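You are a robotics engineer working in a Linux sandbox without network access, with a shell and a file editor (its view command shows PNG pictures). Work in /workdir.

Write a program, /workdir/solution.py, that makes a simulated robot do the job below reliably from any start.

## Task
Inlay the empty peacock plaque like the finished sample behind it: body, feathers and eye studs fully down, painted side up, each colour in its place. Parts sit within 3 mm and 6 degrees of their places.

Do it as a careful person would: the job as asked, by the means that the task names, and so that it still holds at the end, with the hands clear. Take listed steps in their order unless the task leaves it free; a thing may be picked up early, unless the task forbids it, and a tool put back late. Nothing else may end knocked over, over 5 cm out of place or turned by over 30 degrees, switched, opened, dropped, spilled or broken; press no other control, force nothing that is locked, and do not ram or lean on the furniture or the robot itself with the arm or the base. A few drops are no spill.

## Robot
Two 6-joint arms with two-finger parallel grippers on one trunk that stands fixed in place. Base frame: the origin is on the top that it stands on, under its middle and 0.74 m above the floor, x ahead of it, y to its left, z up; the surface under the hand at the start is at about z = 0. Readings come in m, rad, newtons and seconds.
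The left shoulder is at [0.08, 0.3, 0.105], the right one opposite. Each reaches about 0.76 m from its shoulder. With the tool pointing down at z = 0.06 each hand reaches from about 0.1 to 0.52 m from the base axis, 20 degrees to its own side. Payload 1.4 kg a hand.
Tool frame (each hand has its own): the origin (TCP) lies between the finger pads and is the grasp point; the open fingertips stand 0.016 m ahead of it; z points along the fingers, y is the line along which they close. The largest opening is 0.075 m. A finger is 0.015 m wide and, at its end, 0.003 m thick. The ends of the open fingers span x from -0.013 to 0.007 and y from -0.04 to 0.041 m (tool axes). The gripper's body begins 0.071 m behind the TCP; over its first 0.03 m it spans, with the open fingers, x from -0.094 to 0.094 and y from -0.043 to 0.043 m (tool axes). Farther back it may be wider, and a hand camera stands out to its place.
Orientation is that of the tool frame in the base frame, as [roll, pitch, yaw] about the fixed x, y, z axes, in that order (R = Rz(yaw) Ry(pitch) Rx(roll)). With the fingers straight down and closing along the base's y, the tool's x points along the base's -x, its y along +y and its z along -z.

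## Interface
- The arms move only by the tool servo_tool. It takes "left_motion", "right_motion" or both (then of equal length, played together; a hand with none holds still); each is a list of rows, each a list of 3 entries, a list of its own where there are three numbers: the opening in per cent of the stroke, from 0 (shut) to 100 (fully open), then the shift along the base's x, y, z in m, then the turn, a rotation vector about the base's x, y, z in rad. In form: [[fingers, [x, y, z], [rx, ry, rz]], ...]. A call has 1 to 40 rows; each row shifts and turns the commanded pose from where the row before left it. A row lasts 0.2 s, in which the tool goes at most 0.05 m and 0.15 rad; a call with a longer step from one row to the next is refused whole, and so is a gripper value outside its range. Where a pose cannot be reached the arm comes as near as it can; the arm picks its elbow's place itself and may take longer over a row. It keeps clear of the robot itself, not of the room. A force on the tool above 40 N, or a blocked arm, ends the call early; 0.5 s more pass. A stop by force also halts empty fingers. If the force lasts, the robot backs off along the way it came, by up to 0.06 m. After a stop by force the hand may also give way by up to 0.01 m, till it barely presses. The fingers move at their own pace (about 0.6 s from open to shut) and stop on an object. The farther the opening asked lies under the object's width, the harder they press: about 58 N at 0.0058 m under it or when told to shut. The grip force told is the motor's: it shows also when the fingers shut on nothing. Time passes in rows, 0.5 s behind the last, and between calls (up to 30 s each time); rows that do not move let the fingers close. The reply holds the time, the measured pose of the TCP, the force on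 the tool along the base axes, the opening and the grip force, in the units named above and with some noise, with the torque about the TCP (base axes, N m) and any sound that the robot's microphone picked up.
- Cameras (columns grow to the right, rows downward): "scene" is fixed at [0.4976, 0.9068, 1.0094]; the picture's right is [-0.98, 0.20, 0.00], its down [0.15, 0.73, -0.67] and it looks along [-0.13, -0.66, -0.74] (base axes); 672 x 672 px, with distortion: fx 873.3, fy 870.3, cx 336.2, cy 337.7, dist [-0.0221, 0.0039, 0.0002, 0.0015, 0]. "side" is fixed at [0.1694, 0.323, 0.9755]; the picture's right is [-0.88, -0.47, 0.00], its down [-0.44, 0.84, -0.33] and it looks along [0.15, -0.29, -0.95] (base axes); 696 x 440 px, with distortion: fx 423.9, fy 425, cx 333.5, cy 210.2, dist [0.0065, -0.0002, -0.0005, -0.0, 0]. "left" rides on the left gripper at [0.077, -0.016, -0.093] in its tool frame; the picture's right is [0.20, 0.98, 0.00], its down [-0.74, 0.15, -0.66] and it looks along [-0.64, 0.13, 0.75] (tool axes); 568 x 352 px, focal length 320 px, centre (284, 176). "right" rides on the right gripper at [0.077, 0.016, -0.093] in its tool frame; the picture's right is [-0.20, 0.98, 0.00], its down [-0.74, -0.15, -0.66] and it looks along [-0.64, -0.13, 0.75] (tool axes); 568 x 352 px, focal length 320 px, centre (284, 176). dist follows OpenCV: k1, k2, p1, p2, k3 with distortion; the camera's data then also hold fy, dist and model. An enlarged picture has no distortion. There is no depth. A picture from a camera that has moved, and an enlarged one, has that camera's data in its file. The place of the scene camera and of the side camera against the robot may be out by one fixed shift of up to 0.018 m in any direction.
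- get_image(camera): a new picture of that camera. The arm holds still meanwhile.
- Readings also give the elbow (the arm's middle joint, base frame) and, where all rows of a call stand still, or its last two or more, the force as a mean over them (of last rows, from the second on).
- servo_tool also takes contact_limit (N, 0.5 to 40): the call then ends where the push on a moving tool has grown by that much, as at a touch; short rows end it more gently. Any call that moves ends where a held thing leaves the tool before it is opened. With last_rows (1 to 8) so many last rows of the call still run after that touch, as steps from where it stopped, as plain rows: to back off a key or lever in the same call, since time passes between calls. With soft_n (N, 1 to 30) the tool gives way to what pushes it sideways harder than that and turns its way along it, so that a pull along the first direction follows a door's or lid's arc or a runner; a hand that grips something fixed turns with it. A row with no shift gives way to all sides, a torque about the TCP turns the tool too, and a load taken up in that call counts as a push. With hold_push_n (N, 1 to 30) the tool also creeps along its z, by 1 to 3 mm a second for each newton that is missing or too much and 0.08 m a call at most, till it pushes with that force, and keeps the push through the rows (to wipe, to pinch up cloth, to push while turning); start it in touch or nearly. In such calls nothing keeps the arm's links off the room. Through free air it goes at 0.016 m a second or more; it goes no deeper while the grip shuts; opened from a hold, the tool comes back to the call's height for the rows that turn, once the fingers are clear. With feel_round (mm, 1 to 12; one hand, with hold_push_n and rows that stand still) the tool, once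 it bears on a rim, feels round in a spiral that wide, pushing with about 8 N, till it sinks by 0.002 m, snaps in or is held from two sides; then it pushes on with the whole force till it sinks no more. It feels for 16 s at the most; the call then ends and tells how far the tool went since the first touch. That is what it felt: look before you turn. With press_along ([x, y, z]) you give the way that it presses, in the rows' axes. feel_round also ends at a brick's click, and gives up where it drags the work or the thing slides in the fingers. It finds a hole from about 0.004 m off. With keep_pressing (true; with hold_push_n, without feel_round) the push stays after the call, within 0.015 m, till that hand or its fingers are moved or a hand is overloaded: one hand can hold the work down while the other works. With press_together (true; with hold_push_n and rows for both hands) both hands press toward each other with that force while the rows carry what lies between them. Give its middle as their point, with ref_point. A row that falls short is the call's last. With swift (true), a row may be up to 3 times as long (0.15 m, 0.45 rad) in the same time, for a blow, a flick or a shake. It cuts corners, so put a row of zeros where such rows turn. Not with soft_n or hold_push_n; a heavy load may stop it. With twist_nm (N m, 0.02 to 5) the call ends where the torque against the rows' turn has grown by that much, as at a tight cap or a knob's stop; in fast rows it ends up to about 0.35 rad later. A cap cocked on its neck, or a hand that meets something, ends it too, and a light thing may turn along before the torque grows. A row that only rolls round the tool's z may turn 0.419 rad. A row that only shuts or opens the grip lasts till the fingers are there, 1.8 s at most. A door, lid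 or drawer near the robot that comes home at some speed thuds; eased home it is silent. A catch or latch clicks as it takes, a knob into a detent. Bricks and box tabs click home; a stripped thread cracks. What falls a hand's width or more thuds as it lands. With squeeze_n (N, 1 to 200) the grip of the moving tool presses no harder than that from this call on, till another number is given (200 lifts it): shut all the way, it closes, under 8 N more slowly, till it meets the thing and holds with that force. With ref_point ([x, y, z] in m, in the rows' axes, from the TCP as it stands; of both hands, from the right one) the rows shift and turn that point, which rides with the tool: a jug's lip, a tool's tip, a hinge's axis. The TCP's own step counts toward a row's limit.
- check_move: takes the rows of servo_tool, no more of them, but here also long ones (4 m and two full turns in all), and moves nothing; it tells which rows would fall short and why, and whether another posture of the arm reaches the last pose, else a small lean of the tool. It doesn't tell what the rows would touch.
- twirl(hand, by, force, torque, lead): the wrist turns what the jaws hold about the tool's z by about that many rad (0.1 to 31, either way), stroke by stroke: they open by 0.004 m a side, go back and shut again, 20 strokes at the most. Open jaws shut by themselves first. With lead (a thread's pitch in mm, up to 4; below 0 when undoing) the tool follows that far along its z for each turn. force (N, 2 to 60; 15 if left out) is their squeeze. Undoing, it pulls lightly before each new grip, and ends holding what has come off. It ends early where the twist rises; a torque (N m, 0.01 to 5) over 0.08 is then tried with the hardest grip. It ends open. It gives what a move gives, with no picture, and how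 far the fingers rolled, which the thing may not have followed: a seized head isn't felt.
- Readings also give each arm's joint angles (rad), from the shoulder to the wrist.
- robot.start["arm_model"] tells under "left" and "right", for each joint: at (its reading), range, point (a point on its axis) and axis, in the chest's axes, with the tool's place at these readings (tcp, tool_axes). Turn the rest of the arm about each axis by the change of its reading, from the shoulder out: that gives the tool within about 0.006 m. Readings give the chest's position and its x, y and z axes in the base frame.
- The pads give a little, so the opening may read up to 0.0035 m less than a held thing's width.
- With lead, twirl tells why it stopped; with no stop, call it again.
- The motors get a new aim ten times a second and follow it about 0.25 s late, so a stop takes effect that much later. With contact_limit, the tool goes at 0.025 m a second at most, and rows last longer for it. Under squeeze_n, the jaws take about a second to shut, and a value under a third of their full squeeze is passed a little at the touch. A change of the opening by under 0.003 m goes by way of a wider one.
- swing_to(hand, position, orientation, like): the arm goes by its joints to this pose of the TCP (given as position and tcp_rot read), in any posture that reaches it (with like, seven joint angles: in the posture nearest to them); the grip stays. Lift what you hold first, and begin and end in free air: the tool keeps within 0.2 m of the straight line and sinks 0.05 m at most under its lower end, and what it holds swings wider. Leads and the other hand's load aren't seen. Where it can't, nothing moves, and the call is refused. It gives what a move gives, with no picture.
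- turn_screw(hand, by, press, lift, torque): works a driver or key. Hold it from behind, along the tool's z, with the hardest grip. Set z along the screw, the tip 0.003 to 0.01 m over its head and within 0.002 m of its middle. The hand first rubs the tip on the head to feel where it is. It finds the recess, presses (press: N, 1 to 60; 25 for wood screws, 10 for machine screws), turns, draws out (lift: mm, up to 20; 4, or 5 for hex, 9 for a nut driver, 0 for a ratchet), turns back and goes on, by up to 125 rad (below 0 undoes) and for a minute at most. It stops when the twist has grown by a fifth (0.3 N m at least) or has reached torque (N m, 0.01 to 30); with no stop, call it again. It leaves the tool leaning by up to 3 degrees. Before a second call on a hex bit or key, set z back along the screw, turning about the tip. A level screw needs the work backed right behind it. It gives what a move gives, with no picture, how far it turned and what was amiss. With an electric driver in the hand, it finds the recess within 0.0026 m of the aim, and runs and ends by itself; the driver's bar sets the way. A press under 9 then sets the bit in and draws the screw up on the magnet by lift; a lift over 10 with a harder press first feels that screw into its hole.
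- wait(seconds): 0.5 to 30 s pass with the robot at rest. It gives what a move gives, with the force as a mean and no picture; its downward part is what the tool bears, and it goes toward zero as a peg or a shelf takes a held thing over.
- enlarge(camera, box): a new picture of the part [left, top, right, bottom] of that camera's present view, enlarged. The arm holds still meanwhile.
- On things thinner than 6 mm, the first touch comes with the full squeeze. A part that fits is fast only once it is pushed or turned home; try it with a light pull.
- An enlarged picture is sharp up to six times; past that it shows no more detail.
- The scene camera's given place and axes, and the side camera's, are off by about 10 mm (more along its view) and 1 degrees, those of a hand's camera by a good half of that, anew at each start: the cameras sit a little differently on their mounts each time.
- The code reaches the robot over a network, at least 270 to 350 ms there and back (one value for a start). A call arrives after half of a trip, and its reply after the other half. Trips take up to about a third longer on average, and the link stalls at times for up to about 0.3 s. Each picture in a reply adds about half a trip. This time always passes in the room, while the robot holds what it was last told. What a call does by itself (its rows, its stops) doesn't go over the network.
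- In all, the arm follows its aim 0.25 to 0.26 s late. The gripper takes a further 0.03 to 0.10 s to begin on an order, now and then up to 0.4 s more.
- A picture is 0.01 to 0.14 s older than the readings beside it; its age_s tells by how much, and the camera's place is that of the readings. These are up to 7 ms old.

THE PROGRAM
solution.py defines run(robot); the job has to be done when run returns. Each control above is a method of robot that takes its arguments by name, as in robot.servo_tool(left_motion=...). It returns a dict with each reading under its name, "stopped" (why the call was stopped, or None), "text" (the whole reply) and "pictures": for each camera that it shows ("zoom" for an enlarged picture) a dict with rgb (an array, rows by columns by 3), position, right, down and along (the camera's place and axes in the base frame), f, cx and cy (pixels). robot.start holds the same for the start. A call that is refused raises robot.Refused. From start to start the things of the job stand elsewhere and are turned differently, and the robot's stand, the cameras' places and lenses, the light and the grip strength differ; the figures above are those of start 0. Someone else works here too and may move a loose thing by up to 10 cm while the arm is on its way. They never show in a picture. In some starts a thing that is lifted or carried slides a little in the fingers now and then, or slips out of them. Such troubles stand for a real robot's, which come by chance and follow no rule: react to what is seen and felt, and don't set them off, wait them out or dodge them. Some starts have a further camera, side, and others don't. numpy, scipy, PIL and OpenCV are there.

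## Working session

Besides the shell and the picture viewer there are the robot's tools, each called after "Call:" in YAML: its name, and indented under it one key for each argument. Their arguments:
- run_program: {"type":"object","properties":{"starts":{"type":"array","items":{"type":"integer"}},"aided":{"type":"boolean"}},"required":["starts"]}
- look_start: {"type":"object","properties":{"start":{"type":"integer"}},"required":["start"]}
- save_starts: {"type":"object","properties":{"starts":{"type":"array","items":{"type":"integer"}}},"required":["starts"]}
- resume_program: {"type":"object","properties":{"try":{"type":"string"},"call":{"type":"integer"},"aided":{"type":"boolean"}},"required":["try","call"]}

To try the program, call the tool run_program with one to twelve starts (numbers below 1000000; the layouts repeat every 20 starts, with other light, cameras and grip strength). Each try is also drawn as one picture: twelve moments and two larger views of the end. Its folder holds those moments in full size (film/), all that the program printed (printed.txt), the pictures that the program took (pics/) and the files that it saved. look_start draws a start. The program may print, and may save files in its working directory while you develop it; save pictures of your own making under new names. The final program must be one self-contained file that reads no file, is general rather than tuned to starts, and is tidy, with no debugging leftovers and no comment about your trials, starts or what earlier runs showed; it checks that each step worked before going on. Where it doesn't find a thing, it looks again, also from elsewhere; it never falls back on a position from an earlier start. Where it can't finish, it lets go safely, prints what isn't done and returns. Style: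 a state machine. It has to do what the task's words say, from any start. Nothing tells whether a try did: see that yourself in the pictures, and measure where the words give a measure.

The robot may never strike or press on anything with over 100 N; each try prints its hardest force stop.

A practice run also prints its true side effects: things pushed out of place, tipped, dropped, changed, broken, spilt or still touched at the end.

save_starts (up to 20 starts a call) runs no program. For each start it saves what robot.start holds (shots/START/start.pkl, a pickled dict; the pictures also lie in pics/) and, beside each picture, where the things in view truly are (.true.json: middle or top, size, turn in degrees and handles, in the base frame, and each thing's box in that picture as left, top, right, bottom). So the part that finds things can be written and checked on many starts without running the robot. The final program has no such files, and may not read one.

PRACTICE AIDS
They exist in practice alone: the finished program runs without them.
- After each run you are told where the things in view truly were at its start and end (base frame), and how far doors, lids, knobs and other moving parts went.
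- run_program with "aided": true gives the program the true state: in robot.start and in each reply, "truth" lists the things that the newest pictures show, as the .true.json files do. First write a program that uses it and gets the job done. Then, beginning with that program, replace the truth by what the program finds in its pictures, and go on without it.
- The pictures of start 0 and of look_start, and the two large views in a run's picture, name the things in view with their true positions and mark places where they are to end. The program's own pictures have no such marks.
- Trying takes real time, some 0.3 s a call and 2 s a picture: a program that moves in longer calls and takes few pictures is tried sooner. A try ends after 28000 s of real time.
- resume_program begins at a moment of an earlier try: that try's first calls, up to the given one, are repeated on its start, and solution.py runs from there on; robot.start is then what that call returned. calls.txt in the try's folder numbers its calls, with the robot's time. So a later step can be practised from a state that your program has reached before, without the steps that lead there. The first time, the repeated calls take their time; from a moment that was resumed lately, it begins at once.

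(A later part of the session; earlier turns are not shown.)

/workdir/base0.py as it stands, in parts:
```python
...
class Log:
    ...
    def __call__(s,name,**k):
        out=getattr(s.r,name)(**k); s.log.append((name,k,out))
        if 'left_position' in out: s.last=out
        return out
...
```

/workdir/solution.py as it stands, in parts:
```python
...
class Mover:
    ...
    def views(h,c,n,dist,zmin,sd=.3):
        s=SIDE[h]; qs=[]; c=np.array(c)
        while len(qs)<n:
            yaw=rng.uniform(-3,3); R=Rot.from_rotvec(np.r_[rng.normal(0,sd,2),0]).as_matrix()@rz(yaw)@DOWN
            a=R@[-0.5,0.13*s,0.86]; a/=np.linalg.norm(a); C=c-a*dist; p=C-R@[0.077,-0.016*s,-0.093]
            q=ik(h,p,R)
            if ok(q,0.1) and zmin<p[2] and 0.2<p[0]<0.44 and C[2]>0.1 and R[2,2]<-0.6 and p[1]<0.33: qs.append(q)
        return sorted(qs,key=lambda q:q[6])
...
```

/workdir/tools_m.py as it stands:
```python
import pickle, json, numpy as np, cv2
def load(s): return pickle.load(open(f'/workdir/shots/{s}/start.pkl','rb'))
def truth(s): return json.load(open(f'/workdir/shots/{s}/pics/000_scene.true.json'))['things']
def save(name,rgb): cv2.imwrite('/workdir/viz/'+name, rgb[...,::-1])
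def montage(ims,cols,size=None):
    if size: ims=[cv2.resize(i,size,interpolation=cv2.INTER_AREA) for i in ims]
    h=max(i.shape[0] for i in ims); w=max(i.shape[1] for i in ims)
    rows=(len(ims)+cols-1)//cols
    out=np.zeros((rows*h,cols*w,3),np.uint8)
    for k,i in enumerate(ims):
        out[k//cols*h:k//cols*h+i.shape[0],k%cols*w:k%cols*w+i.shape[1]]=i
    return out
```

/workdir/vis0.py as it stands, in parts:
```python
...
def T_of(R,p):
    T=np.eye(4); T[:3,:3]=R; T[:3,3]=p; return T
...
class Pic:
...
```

```bash
cd /workdir; python3 -c "
from tools_m import *
import glob
L=pickle.load(open(sorted(glob.glob('runs/*_start0/log.pkl'))[-1],'rb'))
Z=[o['pictures']['zoom']['rgb'] for n,k,o in L if n=='enlarge' and k['camera']=='scene']
print(len(Z))
save('grip.png',montage([((z/255.)**.6*255).astype('u1') for z in Z],2))
"
```

```text
4
```

View /workdir/viz/grip.png

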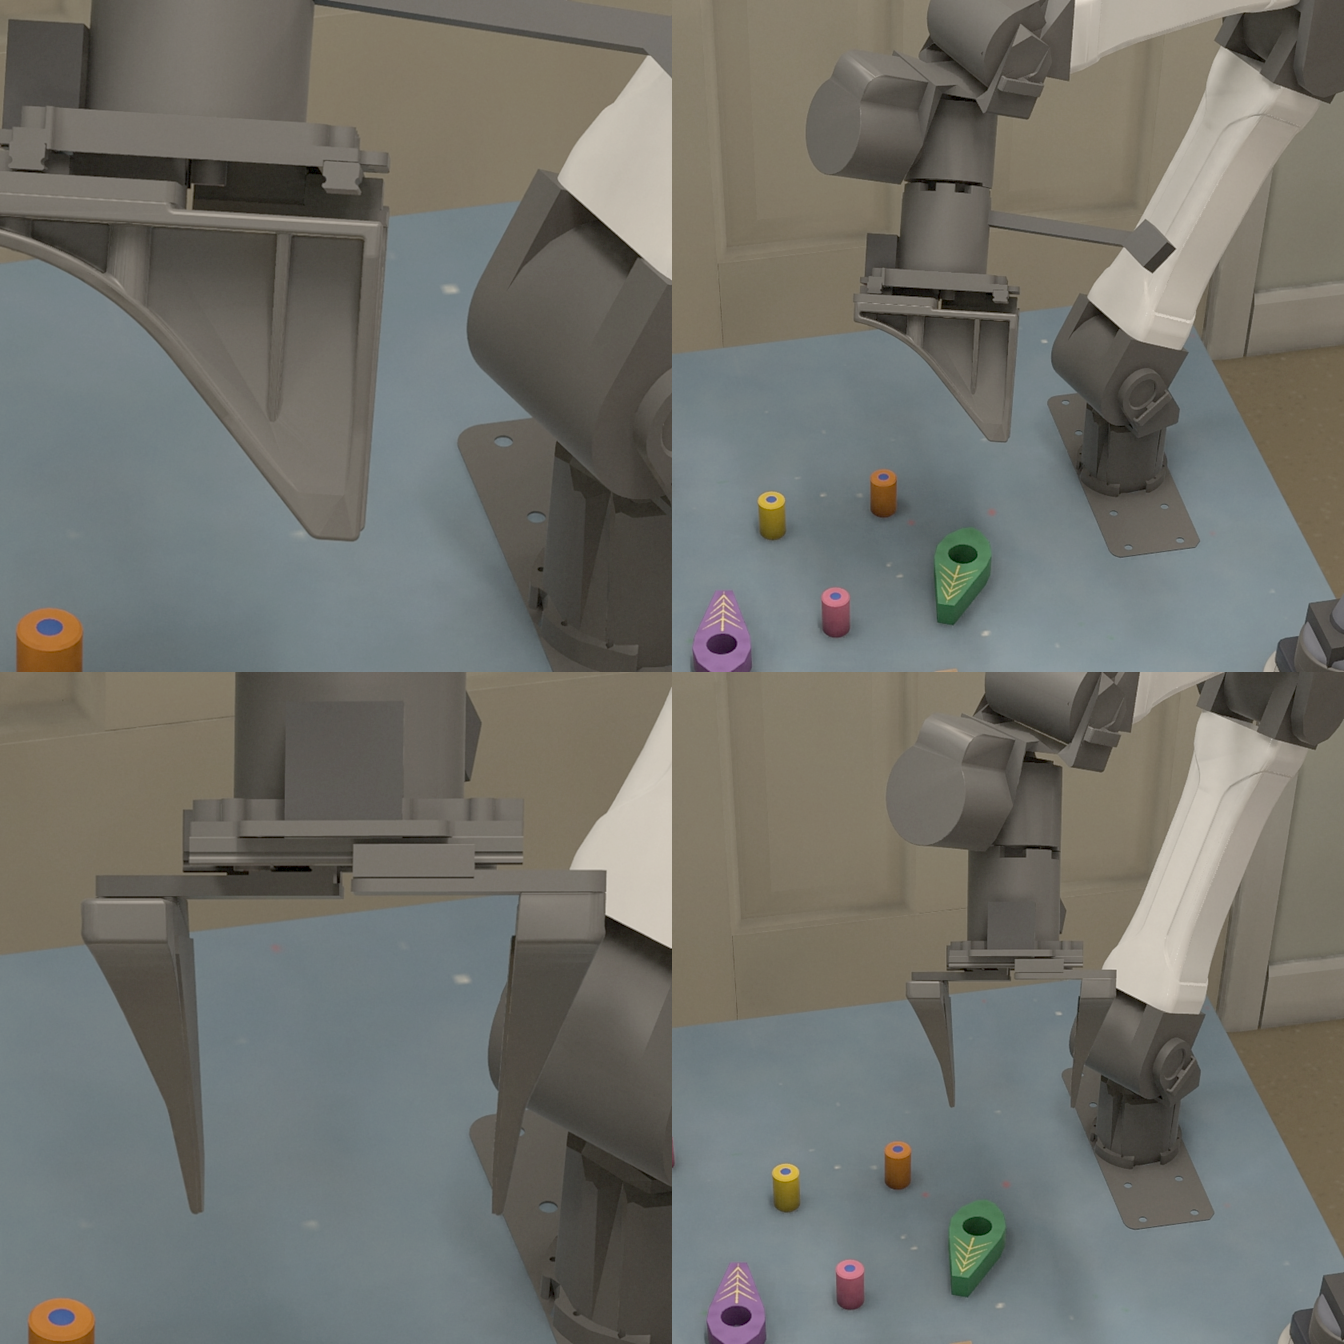

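```bash
cd /workdir
cat > col1.py <<'E'
from vis0 import *
# hue/saturation cloud of every hand picture; plus per-part medians
names={1:'green',3:'purple',5:'teal',7:'green',9:'teal',11:'purple',0:'blue',2:'orange',4:'yellow',6:'pink',8:'yellow',10:'orange',12:'pink'}
acc={}; H=np.zeros((100,360))
for s in range(20):
    d=load(s)
    for c in ('left','right','side','scene'):
        rgb=cv2.GaussianBlur(d['pictures'][c]['rgb'],(0,0),1); hsv=cv2.cvtColor(rgb.astype('f4')/255,cv2.COLOR_RGB2HSV)
        if c in('left','right'):
            m=hsv[...,2]>0.1; H+=np.histogram2d(hsv[m][:,1],hsv[m][:,0],bins=(100,360),range=((0,1),(0,360)))[0]
            acc.setdefault('finger',[]).append(np.median(hsv[250:290,360:400].reshape(-1,3),0) if c=='left' else np.median(hsv[250:290,150:190].reshape(-1,3),0))
            m=(hsv[...,0]>170)&(hsv[...,0]<240)&(hsv[...,1]<0.62)&(hsv[...,2]>0.2)
            acc.setdefault('table',[]).append(np.median(hsv[m],0))
        T=json.load(open(f'shots/{s}/pics/000_{c}.true.json'))['things']
        for i,t in enumerate(T[:13]):
            if 'box' in t:
                l,tp,r,b=t['box']; p=hsv[tp:b,l:r].reshape(-1,3)
                lo,hi={'green':(100,165),'teal':(160,195),'purple':(255,320),'blue':(210,245),'orange':(5,33),'yellow':(33,65),'pink':(320,360)}[names[i]]
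                m=(p[:,0]>lo)&(p[:,0]<hi)&(p[:,1]>(0.55 if names[i] in('teal','blue') else 0.35))
                if m.mean()>0.25: acc.setdefault(names[i],[]).append(np.median(p[m],0))
for k,v in acc.items():
    v=np.array(v); print(k,len(v),'h',np.percentile(v[:,0],[0,10,50,90,100]).round(),'s',np.percentile(v[:,1],[0,10,50,90,100]),'v',np.percentile(v[:,2],[0,50,100]))
im=np.log1p(H); im=(im/im.max()*255).astype('u1')[::-1]; im=cv2.resize(cv2.applyColorMap(im,cv2.COLORMAP_TURBO)[...,::-1],None,fx=4,fy=4,interpolation=cv2.INTER_NEAREST).copy()
for h in range(0,360,20): cv2.putText(im,str(h),(h*4,14),0,.4,(255,255,255)); cv2.line(im,(h*4,0),(h*4,6),(255,255,255))
save('hs.png',im)
E
python3 col1.py
```

```text
finger 40 h [ 24.  30.  36.  96. 210.] s [0.03 0.05 0.13 0.29 0.41] v [0.07 0.1  0.15]
table 40 h [190. 197. 205. 207. 210.] s [0.12 0.17 0.25 0.3  0.33] v [0.31 0.36 0.42]
green 90 h [122. 128. 134. 141. 143.] s [0.41 0.44 0.48 0.55 0.6 ] v [0.14 0.32 0.53]
teal 96 h [171. 173. 177. 182. 184.] s [0.62 0.64 0.68 0.72 0.74] v [0.23 0.42 0.62]
blue 54 h [222. 223. 224. 224. 226.] s [0.63 0.65 0.69 0.73 0.85] v [0.13 0.49 0.68]
purple 92 h [269. 273. 280. 291. 303.] s [0.39 0.41 0.44 0.48 0.57] v [0.14 0.39 0.6 ]
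yellow 99 h [39. 41. 44. 46. 47.] s [0.47 0.56 0.69 0.82 0.85] v [0.15 0.33 0.61]
pink 102 h [331. 337. 344. 349. 353.] s [0.44 0.47 0.53 0.57 0.64] v [0.17 0.32 0.68]
orange 90 h [18. 20. 22. 24. 25.] s [0.46 0.56 0.69 0.8  0.85] v [0.11 0.33 0.63]
```

View /workdir/viz/hs.png

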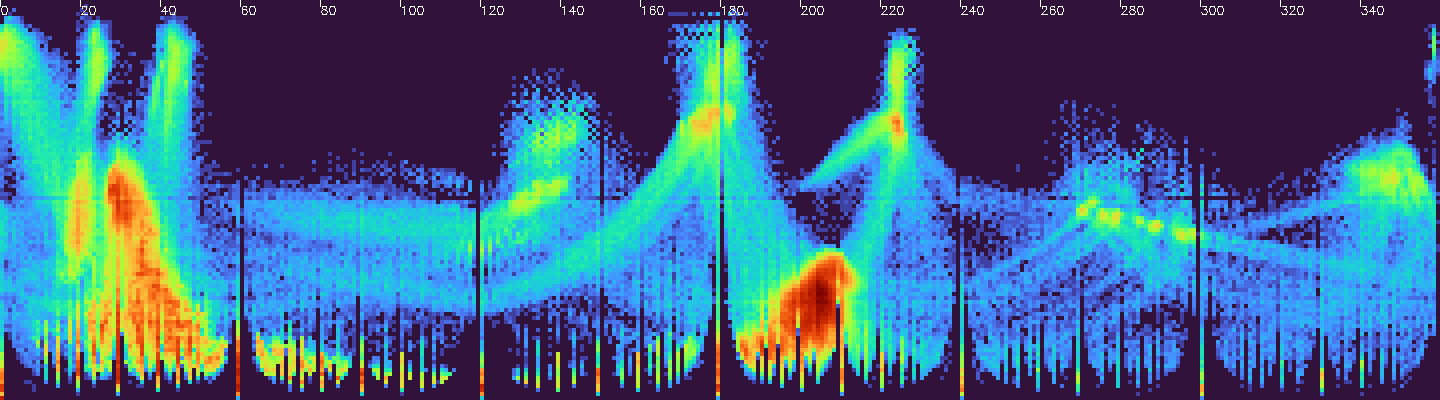

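```bash
cd /workdir; mkdir -p src; cat > mount1.py <<'E'
from vis0 import *
import base0 as B
np.set_printoptions(precision=5)
X={h:[] for h in B.SIDE}
for r in ('004_start5','005_start12','006_start0'):
    L=pickle.load(open(f'runs/{r}/log.pkl','rb'))
    for (n0,k0,o0),(n,k,o) in zip(L,L[1:]):
        if n in('get_image','enlarge') and k['camera'] in X and n0=='servo_tool':
            h=k['camera']; p,R=B.pose(o0,h); X[h].append((inv(T_of(R,p))@Pic(list(o['pictures'].values())[0]).T)[:3])
for h in X: print(h,len(X[h]),'\n',np.median(X[h],0),np.std(X[h],0)[:,3])
def inset(p,d):
    p=np.array(p,float); e=np.roll(p,-1,0)-p; e/=np.linalg.norm(e,axis=1)[:,None]
    if np.sum(p[:,0]*np.roll(p[:,1],-1)-p[:,1]*np.roll(p[:,0],-1))<0: e=-e
    n=np.c_[-e[:,1],e[:,0]]; m=np.roll(n,1,0); return p+d*(n+m)/(1+(n*m).sum(1))[:,None]
G,_=pickle.load(open('ba1.pkl','rb')); np.set_printoptions(precision=2)
h=G['pocket']; print(inset(np.vstack([h,(h*[1,-1])[-2::-1]]),1.1)[:6].tolist()); print(inset(G['body'],1.1).round(2).tolist())
E
python3 mount1.py
cat > src/a_geometry.py <<'E'
"""Inlay the peacock plaque like the finished sample behind it.

The hand cameras do all the seeing. Known outlines are fitted to their pictures: first the
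plaque and the fingers, which calibrates each arm, then the sample and the loose parts. Each
part is carried to its place (by way of the table where one grip cannot reach both ends),
lined up by sight, lowered, released and checked. `Job` at the end is the state machine.

Lengths are in metres, angles in radians, and poses are 4 x 4 matrices.
"""
import math
from dataclasses import dataclass, field
from functools import cached_property

import cv2
import numpy as np
from scipy.optimize import least_squares
from scipy.spatial.transform import Rotation

MM = 1e-3
DEG = math.pi / 180
inv = np.linalg.inv
norm = np.linalg.norm


# ---------------------------------------------------------------------------------- poses

def shift(x=0.0, y=0.0, z=0.0):
    """Translation; arrays give a stack of poses."""
    x, y, z = np.broadcast_arrays(x, y, z)
    pose = np.tile(np.eye(4), x.shape + (1, 1))
    pose[..., :3, 3] = np.stack([x, y, z], -1)
    return pose


def turn(axis, angle):
    """Rotation about the axis "x", "y" or "z"; an array gives a stack of poses."""
    i, j = {"x": (1, 2), "y": (2, 0), "z": (0, 1)}[axis]
    pose = np.tile(np.eye(4), np.shape(angle) + (1, 1))
    pose[..., i, i] = pose[..., j, j] = np.cos(angle)
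    pose[..., j, i] = np.sin(angle)
    pose[..., i, j] = -np.sin(angle)
    return pose


def pose_of(vector):
    """Pose from a translation followed by a rotation vector."""
    vector = np.asarray(vector, float)
    pose = shift(*np.moveaxis(vector[..., :3], -1, 0))
    pose[..., :3, :3] = Rotation.from_rotvec(vector[..., 3:]).as_matrix()
    return pose


def vector_of(pose):
    return np.concatenate([pose[..., :3, 3], Rotation.from_matrix(pose[..., :3, :3]).as_rotvec()], -1)


def apply(pose, points):
    return points @ np.swapaxes(pose[..., :3, :3], -1, -2) + (
        pose[..., None, :3, 3] if pose.ndim > 2 else pose[:3, 3])


def between(start, end, share):
    return start @ pose_of(np.multiply.outer(share, vector_of(inv(start) @ end)))


def unit(vectors):
    return vectors / np.maximum(norm(vectors, axis=-1, keepdims=True), 1e-12)


def heading(pose):
    return math.atan2(pose[1, 0] - pose[0, 1], pose[0, 0] + pose[1, 1])


def lean(pose):
    """Angle between the pose's z axis and the vertical."""
    return np.arccos(np.clip(pose[..., 2, 2], -1, 1))


def ramp(value, zero, one):
    return np.clip((value - zero) / (one - zero), 0, 1)


def grid(*axes):
    return [a.ravel() for a in np.meshgrid(*axes, indexing="ij")]


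# --------------------------------------------------------------------------------- shapes

def circle(radius, sides=24):
    angles = np.arange(sides) * 2 * math.pi / sides
    return radius * np.c_[np.cos(angles), np.sin(angles)]


def inset(loop, distance):
    """A counter-clockwise loop with every side moved inward."""
    along = unit(np.roll(loop, -1, 0) - loop)
    after = np.c_[-along[:, 1], along[:, 0]]
    before = np.roll(after, 1, 0)
    return loop + distance * (after + before) / (1 + (after * before).sum(1))[:, None]


def at_height(loop, z):
    return np.c_[loop, np.full(len(loop), z)]


class Solid:
    """Flat-faced shape skinned over stacks of rings, with its edges sampled for fitting.

    Rings run counter-clockwise about z (clockwise for holes) and are stacked upward. A stack
    of one ring is a painted outline, seen from above only.
    """

    def __init__(self, stacks, spacing):
        self.faces, edges = [], []
        for stack in map(np.array, stacks):
            following = np.roll(stack, -1, 1)
            up = np.tile([0.0, 0.0, 1.0], (1, stack.shape[1], 1))
            if len(stack) == 1:
                edges.append((stack, following, up, unit(np.cross(following - stack, up)), True))
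                continue
            sides = unit(np.cross(following[1:] - stack[:-1], stack[1:] - following[:-1]))
            normals = np.concatenate([-up, sides, up])
            edges.append((stack, following, normals[:-1], normals[1:], False))
            edges.append((stack[:-1], stack[1:], np.roll(sides, 1, 1), sides, False))
            quads = np.stack([stack[:-1], following[:-1], following[1:], stack[1:]], 2)
            self.faces.extend(quads.reshape(-1, 4, 3))
        samples = []
        for *columns, painted in edges:
            for start, end, first, second in zip(*(c.reshape(-1, 3) for c in columns)):
                count = max(1, round(norm(end - start) / spacing) - 1)
                for share in np.arange(1, count + 1) / (count + 1):
                    samples.append([*(start + share * (end - start)), *unit(end - start),
                                    *first, *second, painted])
        samples = np.array(samples)
        self.points, self.tangents, self.first, self.second = np.split(samples[:, :12], 4, 1)
        self.painted = samples[:, 12] > 0
        self.faces = np.array(self.faces)

    def edges(self, eye):
        """Edge samples facing the eye: points, tangents, outward ways, and which are outline."""
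        sight = unit(eye - self.points)
        first, second = (sight * self.first).sum(1), (sight * self.second).sum(1)
        sharp = np.abs((self.first * self.second).sum(1)) < 0.3
        outline = np.where(self.painted, first > 0.1, first * second < 0)
        crease = ~self.painted & sharp & (np.minimum(first, second) > 0.1)
        outward = np.where(self.painted[:, None], self.second, self.first + self.second)
        keep = (outline | crease) & ~self.hides(self.points, eye, -0.4 * MM)
        return self.points[keep], self.tangents[keep], outward[keep], outline[keep]

    def hides(self, points, eye, margin):
        return np.zeros(len(points), bool)


class Prism(Solid):
    """An outline with holes, standing on z = 0."""

    CELL = 0.3 * MM

    def __init__(self, loops, height):
        super().__init__([[at_height(loop, 0), at_height(loop, height)] for loop in loops], 1.6 * MM)
        self.loops, self.height = loops, height
        self.radius = norm(loops[0], axis=1).max() + 5 * MM
        size = int(2 * self.radius / self.CELL)
        solid = np.zeros((size, size), np.uint8)
        cv2.fillPoly(solid, [np.int32(np.round((loop + self.radius) / self.CELL * 16)) for loop in loops],
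                     1, shift=4)
        self.distance = self.CELL * (cv2.distanceTransform(1 - solid, cv2.DIST_L2, 5)
                                     - cv2.distanceTransform(solid, cv2.DIST_L2, 5))
        self.centre = np.array([*(loops[0].min(0) + loops[0].max(0)) / 2, height / 2])
        self.corners = np.vstack([at_height(loops[0], z) for z in (0, height)])

    def outside(self, points):
        """Distance of points from the outline in plan, negative within it."""
        cells = np.clip(np.int32((points[..., :2] + self.radius) / self.CELL + 0.5), 0, len(self.distance) - 1)
        return self.distance[cells[..., 1], cells[..., 0]]

    def hides(self, points, eye, margin):
        """Which points the prism, grown by the margin, screens from the eye."""
        way = unit(eye - points)
        rise = np.where(np.abs(way[:, 2]) < 1e-6, 1e-6, way[:, 2])
        low, high = (-margin - points[:, 2]) / rise, (self.height + margin - points[:, 2]) / rise
        nearest = ((self.centre - points) * way).sum(1)
        enter = np.maximum(np.minimum(low, high), np.maximum(nearest - self.radius - self.height, 0))
        leave = np.minimum(np.maximum(low, high), nearest + self.radius + self.height)
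        steps = enter[:, None] + (leave - enter)[:, None] * np.linspace(0, 1, 16)
        inside = self.outside(points[:, None] + steps[..., None] * way[:, None]) < margin
        return (leave > enter) & inside.any(1)


PLAY = 1.1 * MM            # between a part and its pocket
POCKET_DEPTH = 8 * MM
PLAQUE_TOP = 28 * MM       # above the table
EYE_RADIUS = 113 * MM      # from the middle of the fan to a feather's hole

# The plaque's frame lies in its top face at the middle of the fan, with x toward the fan's crown.
_HALF_POCKET = np.array([[56.08, -6.83], [105.07, -20.6], [117.46, -21.6], [131.87, -16.94],
                         [142.2, -7.63], [145.46, 0]]) * MM - [EYE_RADIUS, 0]
FEATHER_POCKET = np.vstack([_HALF_POCKET, (_HALF_POCKET * [1, -1])[-2::-1]])
BODY_POCKET = np.array([[54.8, 24.07], [48.33, 7.07], [31.4, 7.07], [9.34, 23.1], [-9.4, 23.1],
                        [-24.16, 12.57], [-24.16, -12.57], [-9.4, -23.1], [9.34, -23.1], [29.37, -9.08],
                        [57.4, -9.08], [67.13, -2.56], [67.13, 8.33]]) * MM
FEATHER_SEATS = turn("z", np.array([80, 48, 16, -16, -48, -80]) * DEG) @ shift(EYE_RADIUS, 0, -POCKET_DEPTH)
BODY_SEAT = shift(-28 * MM, 0, -POCKET_DEPTH)
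_FAN = 156.86 * MM * turn("z", np.arange(-84, 85, 12) * DEG)[:, :2, 0]
PLAQUE_LOOPS = [at_height(np.vstack([_FAN, [[-62.72 * MM, 0.156], [-62.72 * MM, -0.156]]]), 0)] + [
    apply(seat, at_height(pocket[::-1], POCKET_DEPTH))
    for seat, pocket in [(BODY_SEAT, BODY_POCKET)] + [(s, FEATHER_POCKET) for s in FEATHER_SEATS]]
PLAQUE_MIDDLE = np.array([0.047, 0, 0])

PLAQUE = Solid([[loop] for loop in PLAQUE_LOOPS], 2.5 * MM)
BODY = Prism([inset(BODY_POCKET, PLAY)], 20 * MM)
FEATHER = Prism([inset(FEATHER_POCKET, PLAY), circle(11.1 * MM)[::-1]], 20 * MM)
STUD = Prism([circle(10 * MM)], 32 * MM)

# Sections of a finger in the tool frame: z, least and greatest x, inner and outer face.
FINGER = np.array([[-64, -94, 7, 4, 31], [-56, -70, 7, 4, 30], [-40, -46, 7, 3, 22],
                   [-11, -25, 6.5, 1, 9], [16, -5, 6, 0, 2.5]]) * MM


def finger_rings(gap):
    """Ring stacks of both fingers at the given opening."""
    rings = np.array([[[x0, y0, z], [x1, y0, z], [x1, y1, z], [x0, y1, z]] for z, x0, x1, y0, y1 in FINGER])
    rings[..., 1] += gap / 2
    return [rings, rings[:, ::-1] * [1, -1, 1]]
E
cat > src/b_kinematics.py <<'E'


# ----------------------------------------------------------------------------- kinematics

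STROKE = 75 * MM
JOINT_LOW = np.array([-2.58, -1.53, -1.53, -3.1, -1.53, -2.05])
JOINT_HIGH = np.array([2.58, 2.05, 1.48, -0.035, 1.53, 2.05])
UPPER_ARM, FOREARM, WRIST_DROP = 0.264, (0.245, 0.06), 0.074
WRIST_TO_TCP = shift(0.044, 0, 0.1663)
POINTING_DOWN = turn("y", math.pi)


class Kinematics:
    """One arm's chain and hand camera, with the calibration that corrects their readings.

    Joints are counted from the posture with the upper arm upright and the tool pointing down.
    """

    def __init__(self, side):
        self.side = side
        self.foot = np.array([0.06, 0.3 * side, 0.105])
        self.told_mount = np.array([[0.2030 * side, -0.7386, -0.6428, 0.0774],
                                    [0.9792, 0.1531 * side, 0.1333 * side, -0.016 * side],
                                    [0.0, -0.6565, 0.7543, -0.0931], [0, 0, 0, 1]])
        self.told_mount = pose_of(vector_of(self.told_mount))
        self.offsets = np.zeros(6)
        self.mount = self.told_mount

    def links(self, joints):
        """Frames of the shoulder, the elbow, the wrist's two bends and the tool."""
        q = np.moveaxis(np.asarray(joints, float), -1, 0)
        shoulder = shift(*self.foot) @ turn("z", q[0]) @ shift(0.02) @ turn("y", q[1])
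        elbow = shoulder @ shift(0, 0, UPPER_ARM) @ turn("y", q[2])
        pitch = elbow @ shift(FOREARM[0], 0, FOREARM[1]) @ turn("y", q[3])
        swing = pitch @ shift(0, 0, -WRIST_DROP) @ turn("x", q[4])
        return shoulder, elbow, pitch, swing, swing @ turn("z", q[5]) @ POINTING_DOWN @ WRIST_TO_TCP

    def tool(self, joints):
        return self.links(joints)[-1]

    def joints(self, tool):
        """Elbow-up joint angles for tool poses; NaN where the arm is too short."""
        wrist = tool @ inv(WRIST_TO_TCP)
        x, y, z = np.moveaxis(wrist[..., :3, 3] - self.foot, -1, 0)
        bearing = np.arctan2(y, x)
        local = turn("z", -bearing) @ wrist
        swing = np.arcsin(np.clip(local[..., 1, 2], -1, 1))
        pitch = np.arctan2(-local[..., 0, 2], -local[..., 2, 2])
        out = np.hypot(x, y) - 0.02 + WRIST_DROP * np.sin(pitch)
        up = z + WRIST_DROP * np.cos(pitch)
        forearm = math.hypot(*FOREARM)
        cosine = (out ** 2 + up ** 2 - UPPER_ARM ** 2 - forearm ** 2) / (2 * UPPER_ARM * forearm)
        bend = np.arccos(np.where(np.abs(cosine) <= 1, cosine, np.nan))
        shoulder = np.arctan2(out, up) - np.arctan2(forearm * np.sin(bend), UPPER_ARM + forearm * np.cos(bend))
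        elbow = bend - math.atan2(*FOREARM)
        rest = turn("x", -swing) @ turn("y", -pitch) @ local @ POINTING_DOWN
        roll = np.arctan2(rest[..., 1, 0], rest[..., 0, 0])
        return np.stack([bearing, shoulder, elbow, pitch - shoulder - elbow, swing, roll], -1)

    def slack(self, joints):
        """Least distance of any joint from its stop, by truth or by reading; negative if beyond."""
        both = np.stack([joints, joints - self.offsets])
        room = np.minimum(both - JOINT_LOW, JOINT_HIGH - both).min(0).min(-1)
        return np.nan_to_num(room, nan=-1.0)
E
sed -i 's/^JOINT_LOW = .*/JOINT_LOW = np.array([-2.58, -1.53, -0.95, -3.1, -1.53, -2.05])/' src/b_kinematics.py
cat > src/c_vision.py <<'E'


# --------------------------------------------------------------------------------- vision

# Hue range in degrees, saturation range and least brightness of each paint, after white balance.
PAINTS = {
    "green": (112, 158, 0.33, 1.1, 0.04), "teal": (160, 193, 0.48, 1.1, 0.04),
    "blue": (214, 242, 0.50, 1.1, 0.04), "purple": (250, 318, 0.28, 1.1, 0.04),
    "pink": (322, 357, 0.36, 0.78, 0.08), "orange": (12, 31, 0.68, 1.1, 0.08),
    "yellow": (35, 58, 0.62, 1.1, 0.08), "cream": (29, 62, 0.14, 0.46, 0.33),
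    "table": (178, 222, 0.06, 0.46, 0.08), "dark": (-60, 420, -0.1, 1.1, -0.1),
}
FEATHER_PAINTS = ("green", "teal", "purple")
STUD_PAINTS = ("pink", "orange", "yellow")
CREAM = np.array([1.0, 0.89, 0.69])


def sample(image, pixels, beyond=0.0):
    """Interpolated values of an image at pixel positions."""
    pixels = np.asarray(pixels, np.float32)
    flat = pixels.reshape(-1, 1, 2)
    blocks = [cv2.remap(image, flat[i:i + 30000], None, cv2.INTER_LINEAR, borderValue=(beyond,) * 3)
              for i in range(0, len(flat), 30000)]
    return np.concatenate(blocks).reshape(pixels.shape[:-1] + image.shape[2:])


class View:
    """A hand camera's picture, placed by the arm's present calibration."""

    def __init__(self, arm, picture, gap):
        self.arm, self.gap = arm, gap
        self.rgb = np.asarray(picture["rgb"])
        self.size = np.array(self.rgb.shape[1::-1])
        self.focal = picture["f"]
        self.middle = np.array([picture["cx"], picture["cy"]]) - 0.5
        told = shift(*picture["position"])
        told[:3, :3] = np.c_[picture["right"], picture["down"], picture["along"]]
        self.reading = arm.joints(pose_of(vector_of(told)) @ inv(arm.told_mount))
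        self.scale = self.focal / 320
        self.robot = np.zeros((0, 4))
        self.refresh()

    def refresh(self):
        """Take up a changed calibration."""
        self.tool = self.arm.tool(self.reading + self.arm.offsets)
        self.place(self.tool @ self.arm.mount)
        self.paints = {}
        for name in ("hsv", "smooth", "blocked"):
            self.__dict__.pop(name, None)

    def place(self, pose):
        self.pose, self.from_base, self.eye = pose, inv(pose), pose[:3, 3]

    def project(self, points):
        local = apply(self.from_base, points)
        pixels = local[..., :2] / np.maximum(local[..., 2:], 5 * MM) * self.focal + self.middle
        return np.clip(pixels, -8000, 8000)

    def point_at(self, pixel, z):
        """Where the ray through a pixel meets the level z, or None."""
        ray = self.pose[:3, :3] @ [*(pixel - self.middle) / self.focal, 1]
        return self.eye + ray * (z - self.eye[2]) / ray[2] if ray[2] < -0.15 else None

    @cached_property
    def smooth(self):
        return cv2.GaussianBlur(self.rgb * np.float32(self.arm.white / 255), (0, 0), 0.8)

    @cached_property
    def hsv(self):
        return cv2.cvtColor(self.smooth, cv2.COLOR_RGB2HSV)

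    def paint(self, name):
        """How surely each pixel shows the paint, from 0 to 1."""
        if name not in self.paints:
            hue, saturation, value = np.moveaxis(self.hsv, -1, 0)
            first, last, pale, deep, dim = PAINTS[name]
            off = np.abs((hue - (first + last) / 2 + 180) % 360 - 180) - (last - first) / 2
            sure = (ramp(off, 3, -3) * ramp(saturation, pale - 0.05, pale + 0.05)
                    * ramp(saturation, deep + 0.05, deep - 0.05) * ramp(value, dim - 0.02, dim + 0.02))
            self.paints[name] = np.float32(sure * ramp(value, 0.42, 0.32) if name == "dark" else sure)
        return self.paints[name]

    @cached_property
    def blocked(self):
        """1 where the fingers or the arms may be in the way."""
        mask = np.zeros(self.rgb.shape[:2], np.float32)
        for rings in finger_rings(self.gap):
            pixels = np.int32(self.project(apply(self.tool, rings)))
            for pair in zip(pixels, pixels[1:]):
                cv2.fillConvexPoly(mask, cv2.convexHull(np.vstack(pair)), 1)
        for ball in self.robot:
            depth = apply(self.from_base, ball[:3])[2]
            if depth > ball[3]:
                radius = 1.2 * self.focal * ball[3] / depth
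                cv2.circle(mask, tuple(map(int, self.project(ball[:3]))), int(radius), 1, -1)
        width = 2 * int(self.scale * (3 if self.arm.calibrated else 24)) + 1
        return cv2.dilate(mask, cv2.getStructuringElement(cv2.MORPH_ELLIPSE, (width, width)))

    def sees(self, points):
        return sample(self.blocked, self.project(points), 1.0) < 0.5

    def silhouette(self, shape, pose):
        mask = np.zeros(self.rgb.shape[:2], np.uint8)
        fine = lambda points: np.int32(self.project(apply(pose, points)) * 16)
        for z in (0, shape.height):
            cv2.fillPoly(mask, [fine(at_height(loop, z)) for loop in shape.loops], 1, shift=4)
        for face in fine(shape.faces):
            cv2.fillConvexPoly(mask, face, 1, shift=4)
        return mask


@dataclass
class Fit:
    """A fitted pose, its covariance in its own axes, and how well the edges bear it out."""

    pose: np.ndarray
    covariance: np.ndarray
    support: float
    count: int

    @property
    def good(self):
        return self.support > 0.55 and self.count >= 25


def find_edges(view, shape, paint, pose, others, reach):
    """Search across the shape's visible edges, reach pixels either way, for their places in the view.

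    A wide search goes by the paint's border, a narrow one by the sharpest change of colour.
    Returns the model points, the pixels found, the normals and which searches succeeded.
    """
    points, tangents, outward, outline = shape.edges(apply(inv(pose), view.eye))
    world = apply(pose, points)
    keep = view.sees(world) & (outline | (reach <= 4))
    for other, place in others:
        keep[keep] = ~other.hides(apply(inv(place), world[keep]), apply(inv(place), view.eye), 1.2 * MM)
    points, world, outline = points[keep], world[keep], outline[keep]
    if not len(points):
        return points, np.zeros((0, 2)), np.zeros((0, 2)), np.zeros(0, bool)
    pixels = view.project(world)
    along = unit(view.project(apply(pose, points + 0.1 * MM * tangents[keep])) - pixels)
    normals = np.c_[along[:, 1], -along[:, 0]]
    normals *= np.where(((view.project(apply(pose, points + 0.1 * MM * outward[keep])) - pixels)
                         * normals).sum(1) < 0, -1, 1)[:, None]
    step, band = (reach / 12, 4) if reach > 4 else (0.5, 5)
    offsets = np.arange(-round(reach / step) - band, round(reach / step) + band + 1) * step
    lines = pixels[:, None] + offsets[:, None] * normals[:, None]
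    total = np.cumsum(sample(view.paint(paint), lines), 1)
    inner = (total[:, band:-band] - total[:, :-2 * band]) / band
    if reach > 4:
        strength, least = inner - (total[:, 2 * band:] - total[:, band:-band]) / band, 0.35
    else:
        colours = sum(sample(view.smooth, lines + k * along[:, None]) for k in (-1.5, 0, 1.5)) / 3
        change = colours[:, band + 1:-band + 1] - colours[:, band - 1:-band - 1]
        strength, least = norm(change, axis=-1), 0.012
    offsets = offsets[band:-band]
    favour = np.exp(-0.5 * (offsets / reach) ** 2) * (1 if reach > 4 else 0.3 + inner)
    best = np.clip((strength * favour).argmax(1), 1, len(offsets) - 2)
    rows = np.arange(len(best))
    before, peak, after = (strength[rows, best + k] for k in (-1, 0, 1))
    nudge = np.clip(0.5 * (before - after) / np.minimum(before - 2 * peak + after, -1e-6), -1, 1)
    found = pixels + (offsets[best] + step * (nudge + 0.5 * (reach > 4)))[:, None] * normals
    valid = (peak > least) & (sample(view.blocked, found, 1.0) < 0.5)
    if reach <= 4:
        valid &= np.maximum(inner[rows, best], inner[rows, np.maximum(best - 3, 0)]) > 0.2
    return points, found, normals, valid


def fit_pose(views, shape, paint, pose, spread, others=(), reach=20):
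    """Fit a shape's pose to its edges in the views.

    spread is the uncertainty of the given pose along and about its own axes, others are the
    shapes and poses that may hide it, and reach is how many plain pixels it may be off.
    """
    start, prior = pose, np.diag(np.asarray(spread, float) ** -2)
    widest = reach * max(view.scale for view in views)
    reaches = [r for r in widest * 0.72 ** np.arange(12) if r > 4.5] + [4, 4, 3, 2.5]
    for reach in reaches:
        edges = [find_edges(view, shape, paint, pose, others, reach) for view in views]
        for _ in range(3):
            information, misses = prior.copy(), []
            pull = prior @ vector_of(inv(start) @ pose)
            for view, (points, found, normals, valid) in zip(views, edges):
                points, found, normals = points[valid], found[valid], normals[valid]
                to_camera = view.from_base @ pose
                local = apply(to_camera, points)
                depth = np.maximum(local[:, 2:], 5 * MM)
                miss = ((local[:, :2] / depth * view.focal + view.middle - found) * normals).sum(1)
                slope = np.c_[normals, -(normals * local[:, :2] / depth).sum(1)] * view.focal / depth
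                slope = slope @ to_camera[:3, :3]
                jacobian = np.c_[slope, np.cross(points, slope)]
                width = 0.25 * reach
                weight = 1 / (1 + (miss / width) ** 2) / (2 * width) ** 2
                information += jacobian.T @ (jacobian * weight[:, None])
                pull += jacobian.T @ (weight * miss)
                misses.append(miss)
            pose = pose @ pose_of(-np.linalg.solve(information, pull))
    count = int((np.abs(np.concatenate(misses)) < 1.3).sum())
    return Fit(pose, inv(information), count / max(1, sum(len(e[0]) for e in edges)), count)
E
cat > build.py <<'E'
import glob,sys
parts=sorted(glob.glob('/workdir/src/[a-y]_*.py'))
text=''.join(open(p).read() for p in parts)
open('/workdir/core.py','w').write(text)
if len(sys.argv)>1:
    open('/workdir/solution.py','w').write(text+('' if sys.argv[1]=='final' else open(sys.argv[1]).read()))
E
python3 build.py; time python3 -c "
from core import *
k=Kinematics(-1); q=np.array([.3,.2,-.1,-.5,.4,1.]); print(k.joints(k.tool(q)))
print(len(PLAQUE.points),len(FEATHER.points),len(STUD.points))
for l in (FEATHER_POCKET,BODY_POCKET): print(np.sum(l[:,0]*np.roll(l[:,1],-1)-l[:,1]*np.roll(l[:,0],-1)))
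"
```

```text
left 9 
 [[ 0.20388 -0.73853 -0.64267  0.07783]
 [ 0.97899  0.15355  0.13374 -0.01533]
 [-0.0005  -0.65641  0.7544  -0.09303]] [0.00042 0.00014 0.00021]
right 55 
 [[-0.20249 -0.73852 -0.64305  0.0775 ]
 [ 0.97928 -0.15272 -0.13319  0.01611]
 [ 0.0002  -0.65671  0.75414 -0.09301]] [0.00033 0.00032 0.00014]
[[57.18274482681891, 5.991935447713999], [105.26267336295979, 19.515868864764624], [117.32941936766231, 20.48754222095612], [131.30926915402958, 15.965866996750982], [141.28165314481797, 6.975484327607414], [144.26753506190943, 0.0]]
[[38.03, 7.95], [38.03, -1.97], [29.07, -7.97], [1.02, -7.99], [-19.02, -22.0], [-37.05, -22.02], [-51.08, -12.0], [-51.05, 12.01], [-37.07, 22.01], [-19.02, 21.99], [3.05, 5.96], [21.09, 5.97], [27.12, 21.86]]
[ 0.3  0.2 -0.1 -0.5  0.4  1. ]
886 669 504
0.005401394
0.00555731
real	0m0.709s
user	0m0.792s
sys	0m0.052s
```

```bash
cd /workdir && ls -la && ls src runs && wc -l src/*.py
```

```text
total 111744
drwxr-xr-x  8 agent agent     4096 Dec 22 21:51 .
drwxr-xr-x 22 root  root      4096 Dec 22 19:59 ..
-rw-r--r--  1 agent agent     1238 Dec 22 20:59 an4.py
-rw-r--r--  1 agent agent      999 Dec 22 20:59 an4b.py
-rw-r--r--  1 agent agent 57140742 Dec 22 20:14 ba1.pkl
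-rw-r--r--  1 agent agent     2197 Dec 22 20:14 ba1.py
-rw-r--r--  1 agent agent     3157 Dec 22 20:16 base0.py
-rw-r--r--  1 agent agent      280 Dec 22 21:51 build.py
-rw-r--r--  1 agent agent     1967 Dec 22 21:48 col1.py
-rw-r--r--  1 agent agent    22811 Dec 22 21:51 core.py
-rw-r--r--  1 agent agent     1388 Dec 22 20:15 err1.py
-rw-r--r--  1 agent agent     2399 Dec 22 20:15 err2.py
-rw-r--r--  1 agent agent 57140184 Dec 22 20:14 fit1.pkl
-rw-r--r--  1 agent agent      950 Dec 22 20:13 fit1.py
-rw-r--r--  1 agent agent     1014 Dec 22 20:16 fr1.py
-rw-r--r--  1 agent agent      857 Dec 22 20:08 geo1.py
-rw-r--r--  1 agent agent     1018 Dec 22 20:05 kin0.py
-rw-r--r--  1 agent agent      976 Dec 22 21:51 mount1.py
-rw-r--r--  1 agent agent     1024 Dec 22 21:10 part1.py
drwxr-xr-x  2 agent agent     4096 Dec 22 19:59 pics
drwxr-xr-x 10 agent agent     4096 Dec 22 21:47 runs
drwxr-xr-x 22 agent agent     4096 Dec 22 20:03 shots
-rw-r--r--  1 agent agent     5144 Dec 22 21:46 solution.py
drwxr-xr-x  2 agent agent     4096 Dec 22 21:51 src
drwxr-xr-x  3 agent agent     4096 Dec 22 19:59 start0
-rw-r--r--  1 agent agent      657 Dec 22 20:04 tools_m.py
-rw-r--r--  1 agent agent     5306 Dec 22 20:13 vis0.py
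drwxr-xr-x  2 agent agent     4096 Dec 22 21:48 viz
runs:
002_start2
003_start2
003_start3
003_start5
003_start7
004_start5
005_start12
006_start0

src:
a_geometry.py
b_kinematics.py
c_vision.py
  224 src/a_geometry.py
   64 src/b_kinematics.py
  199 src/c_vision.py
  487 total
```

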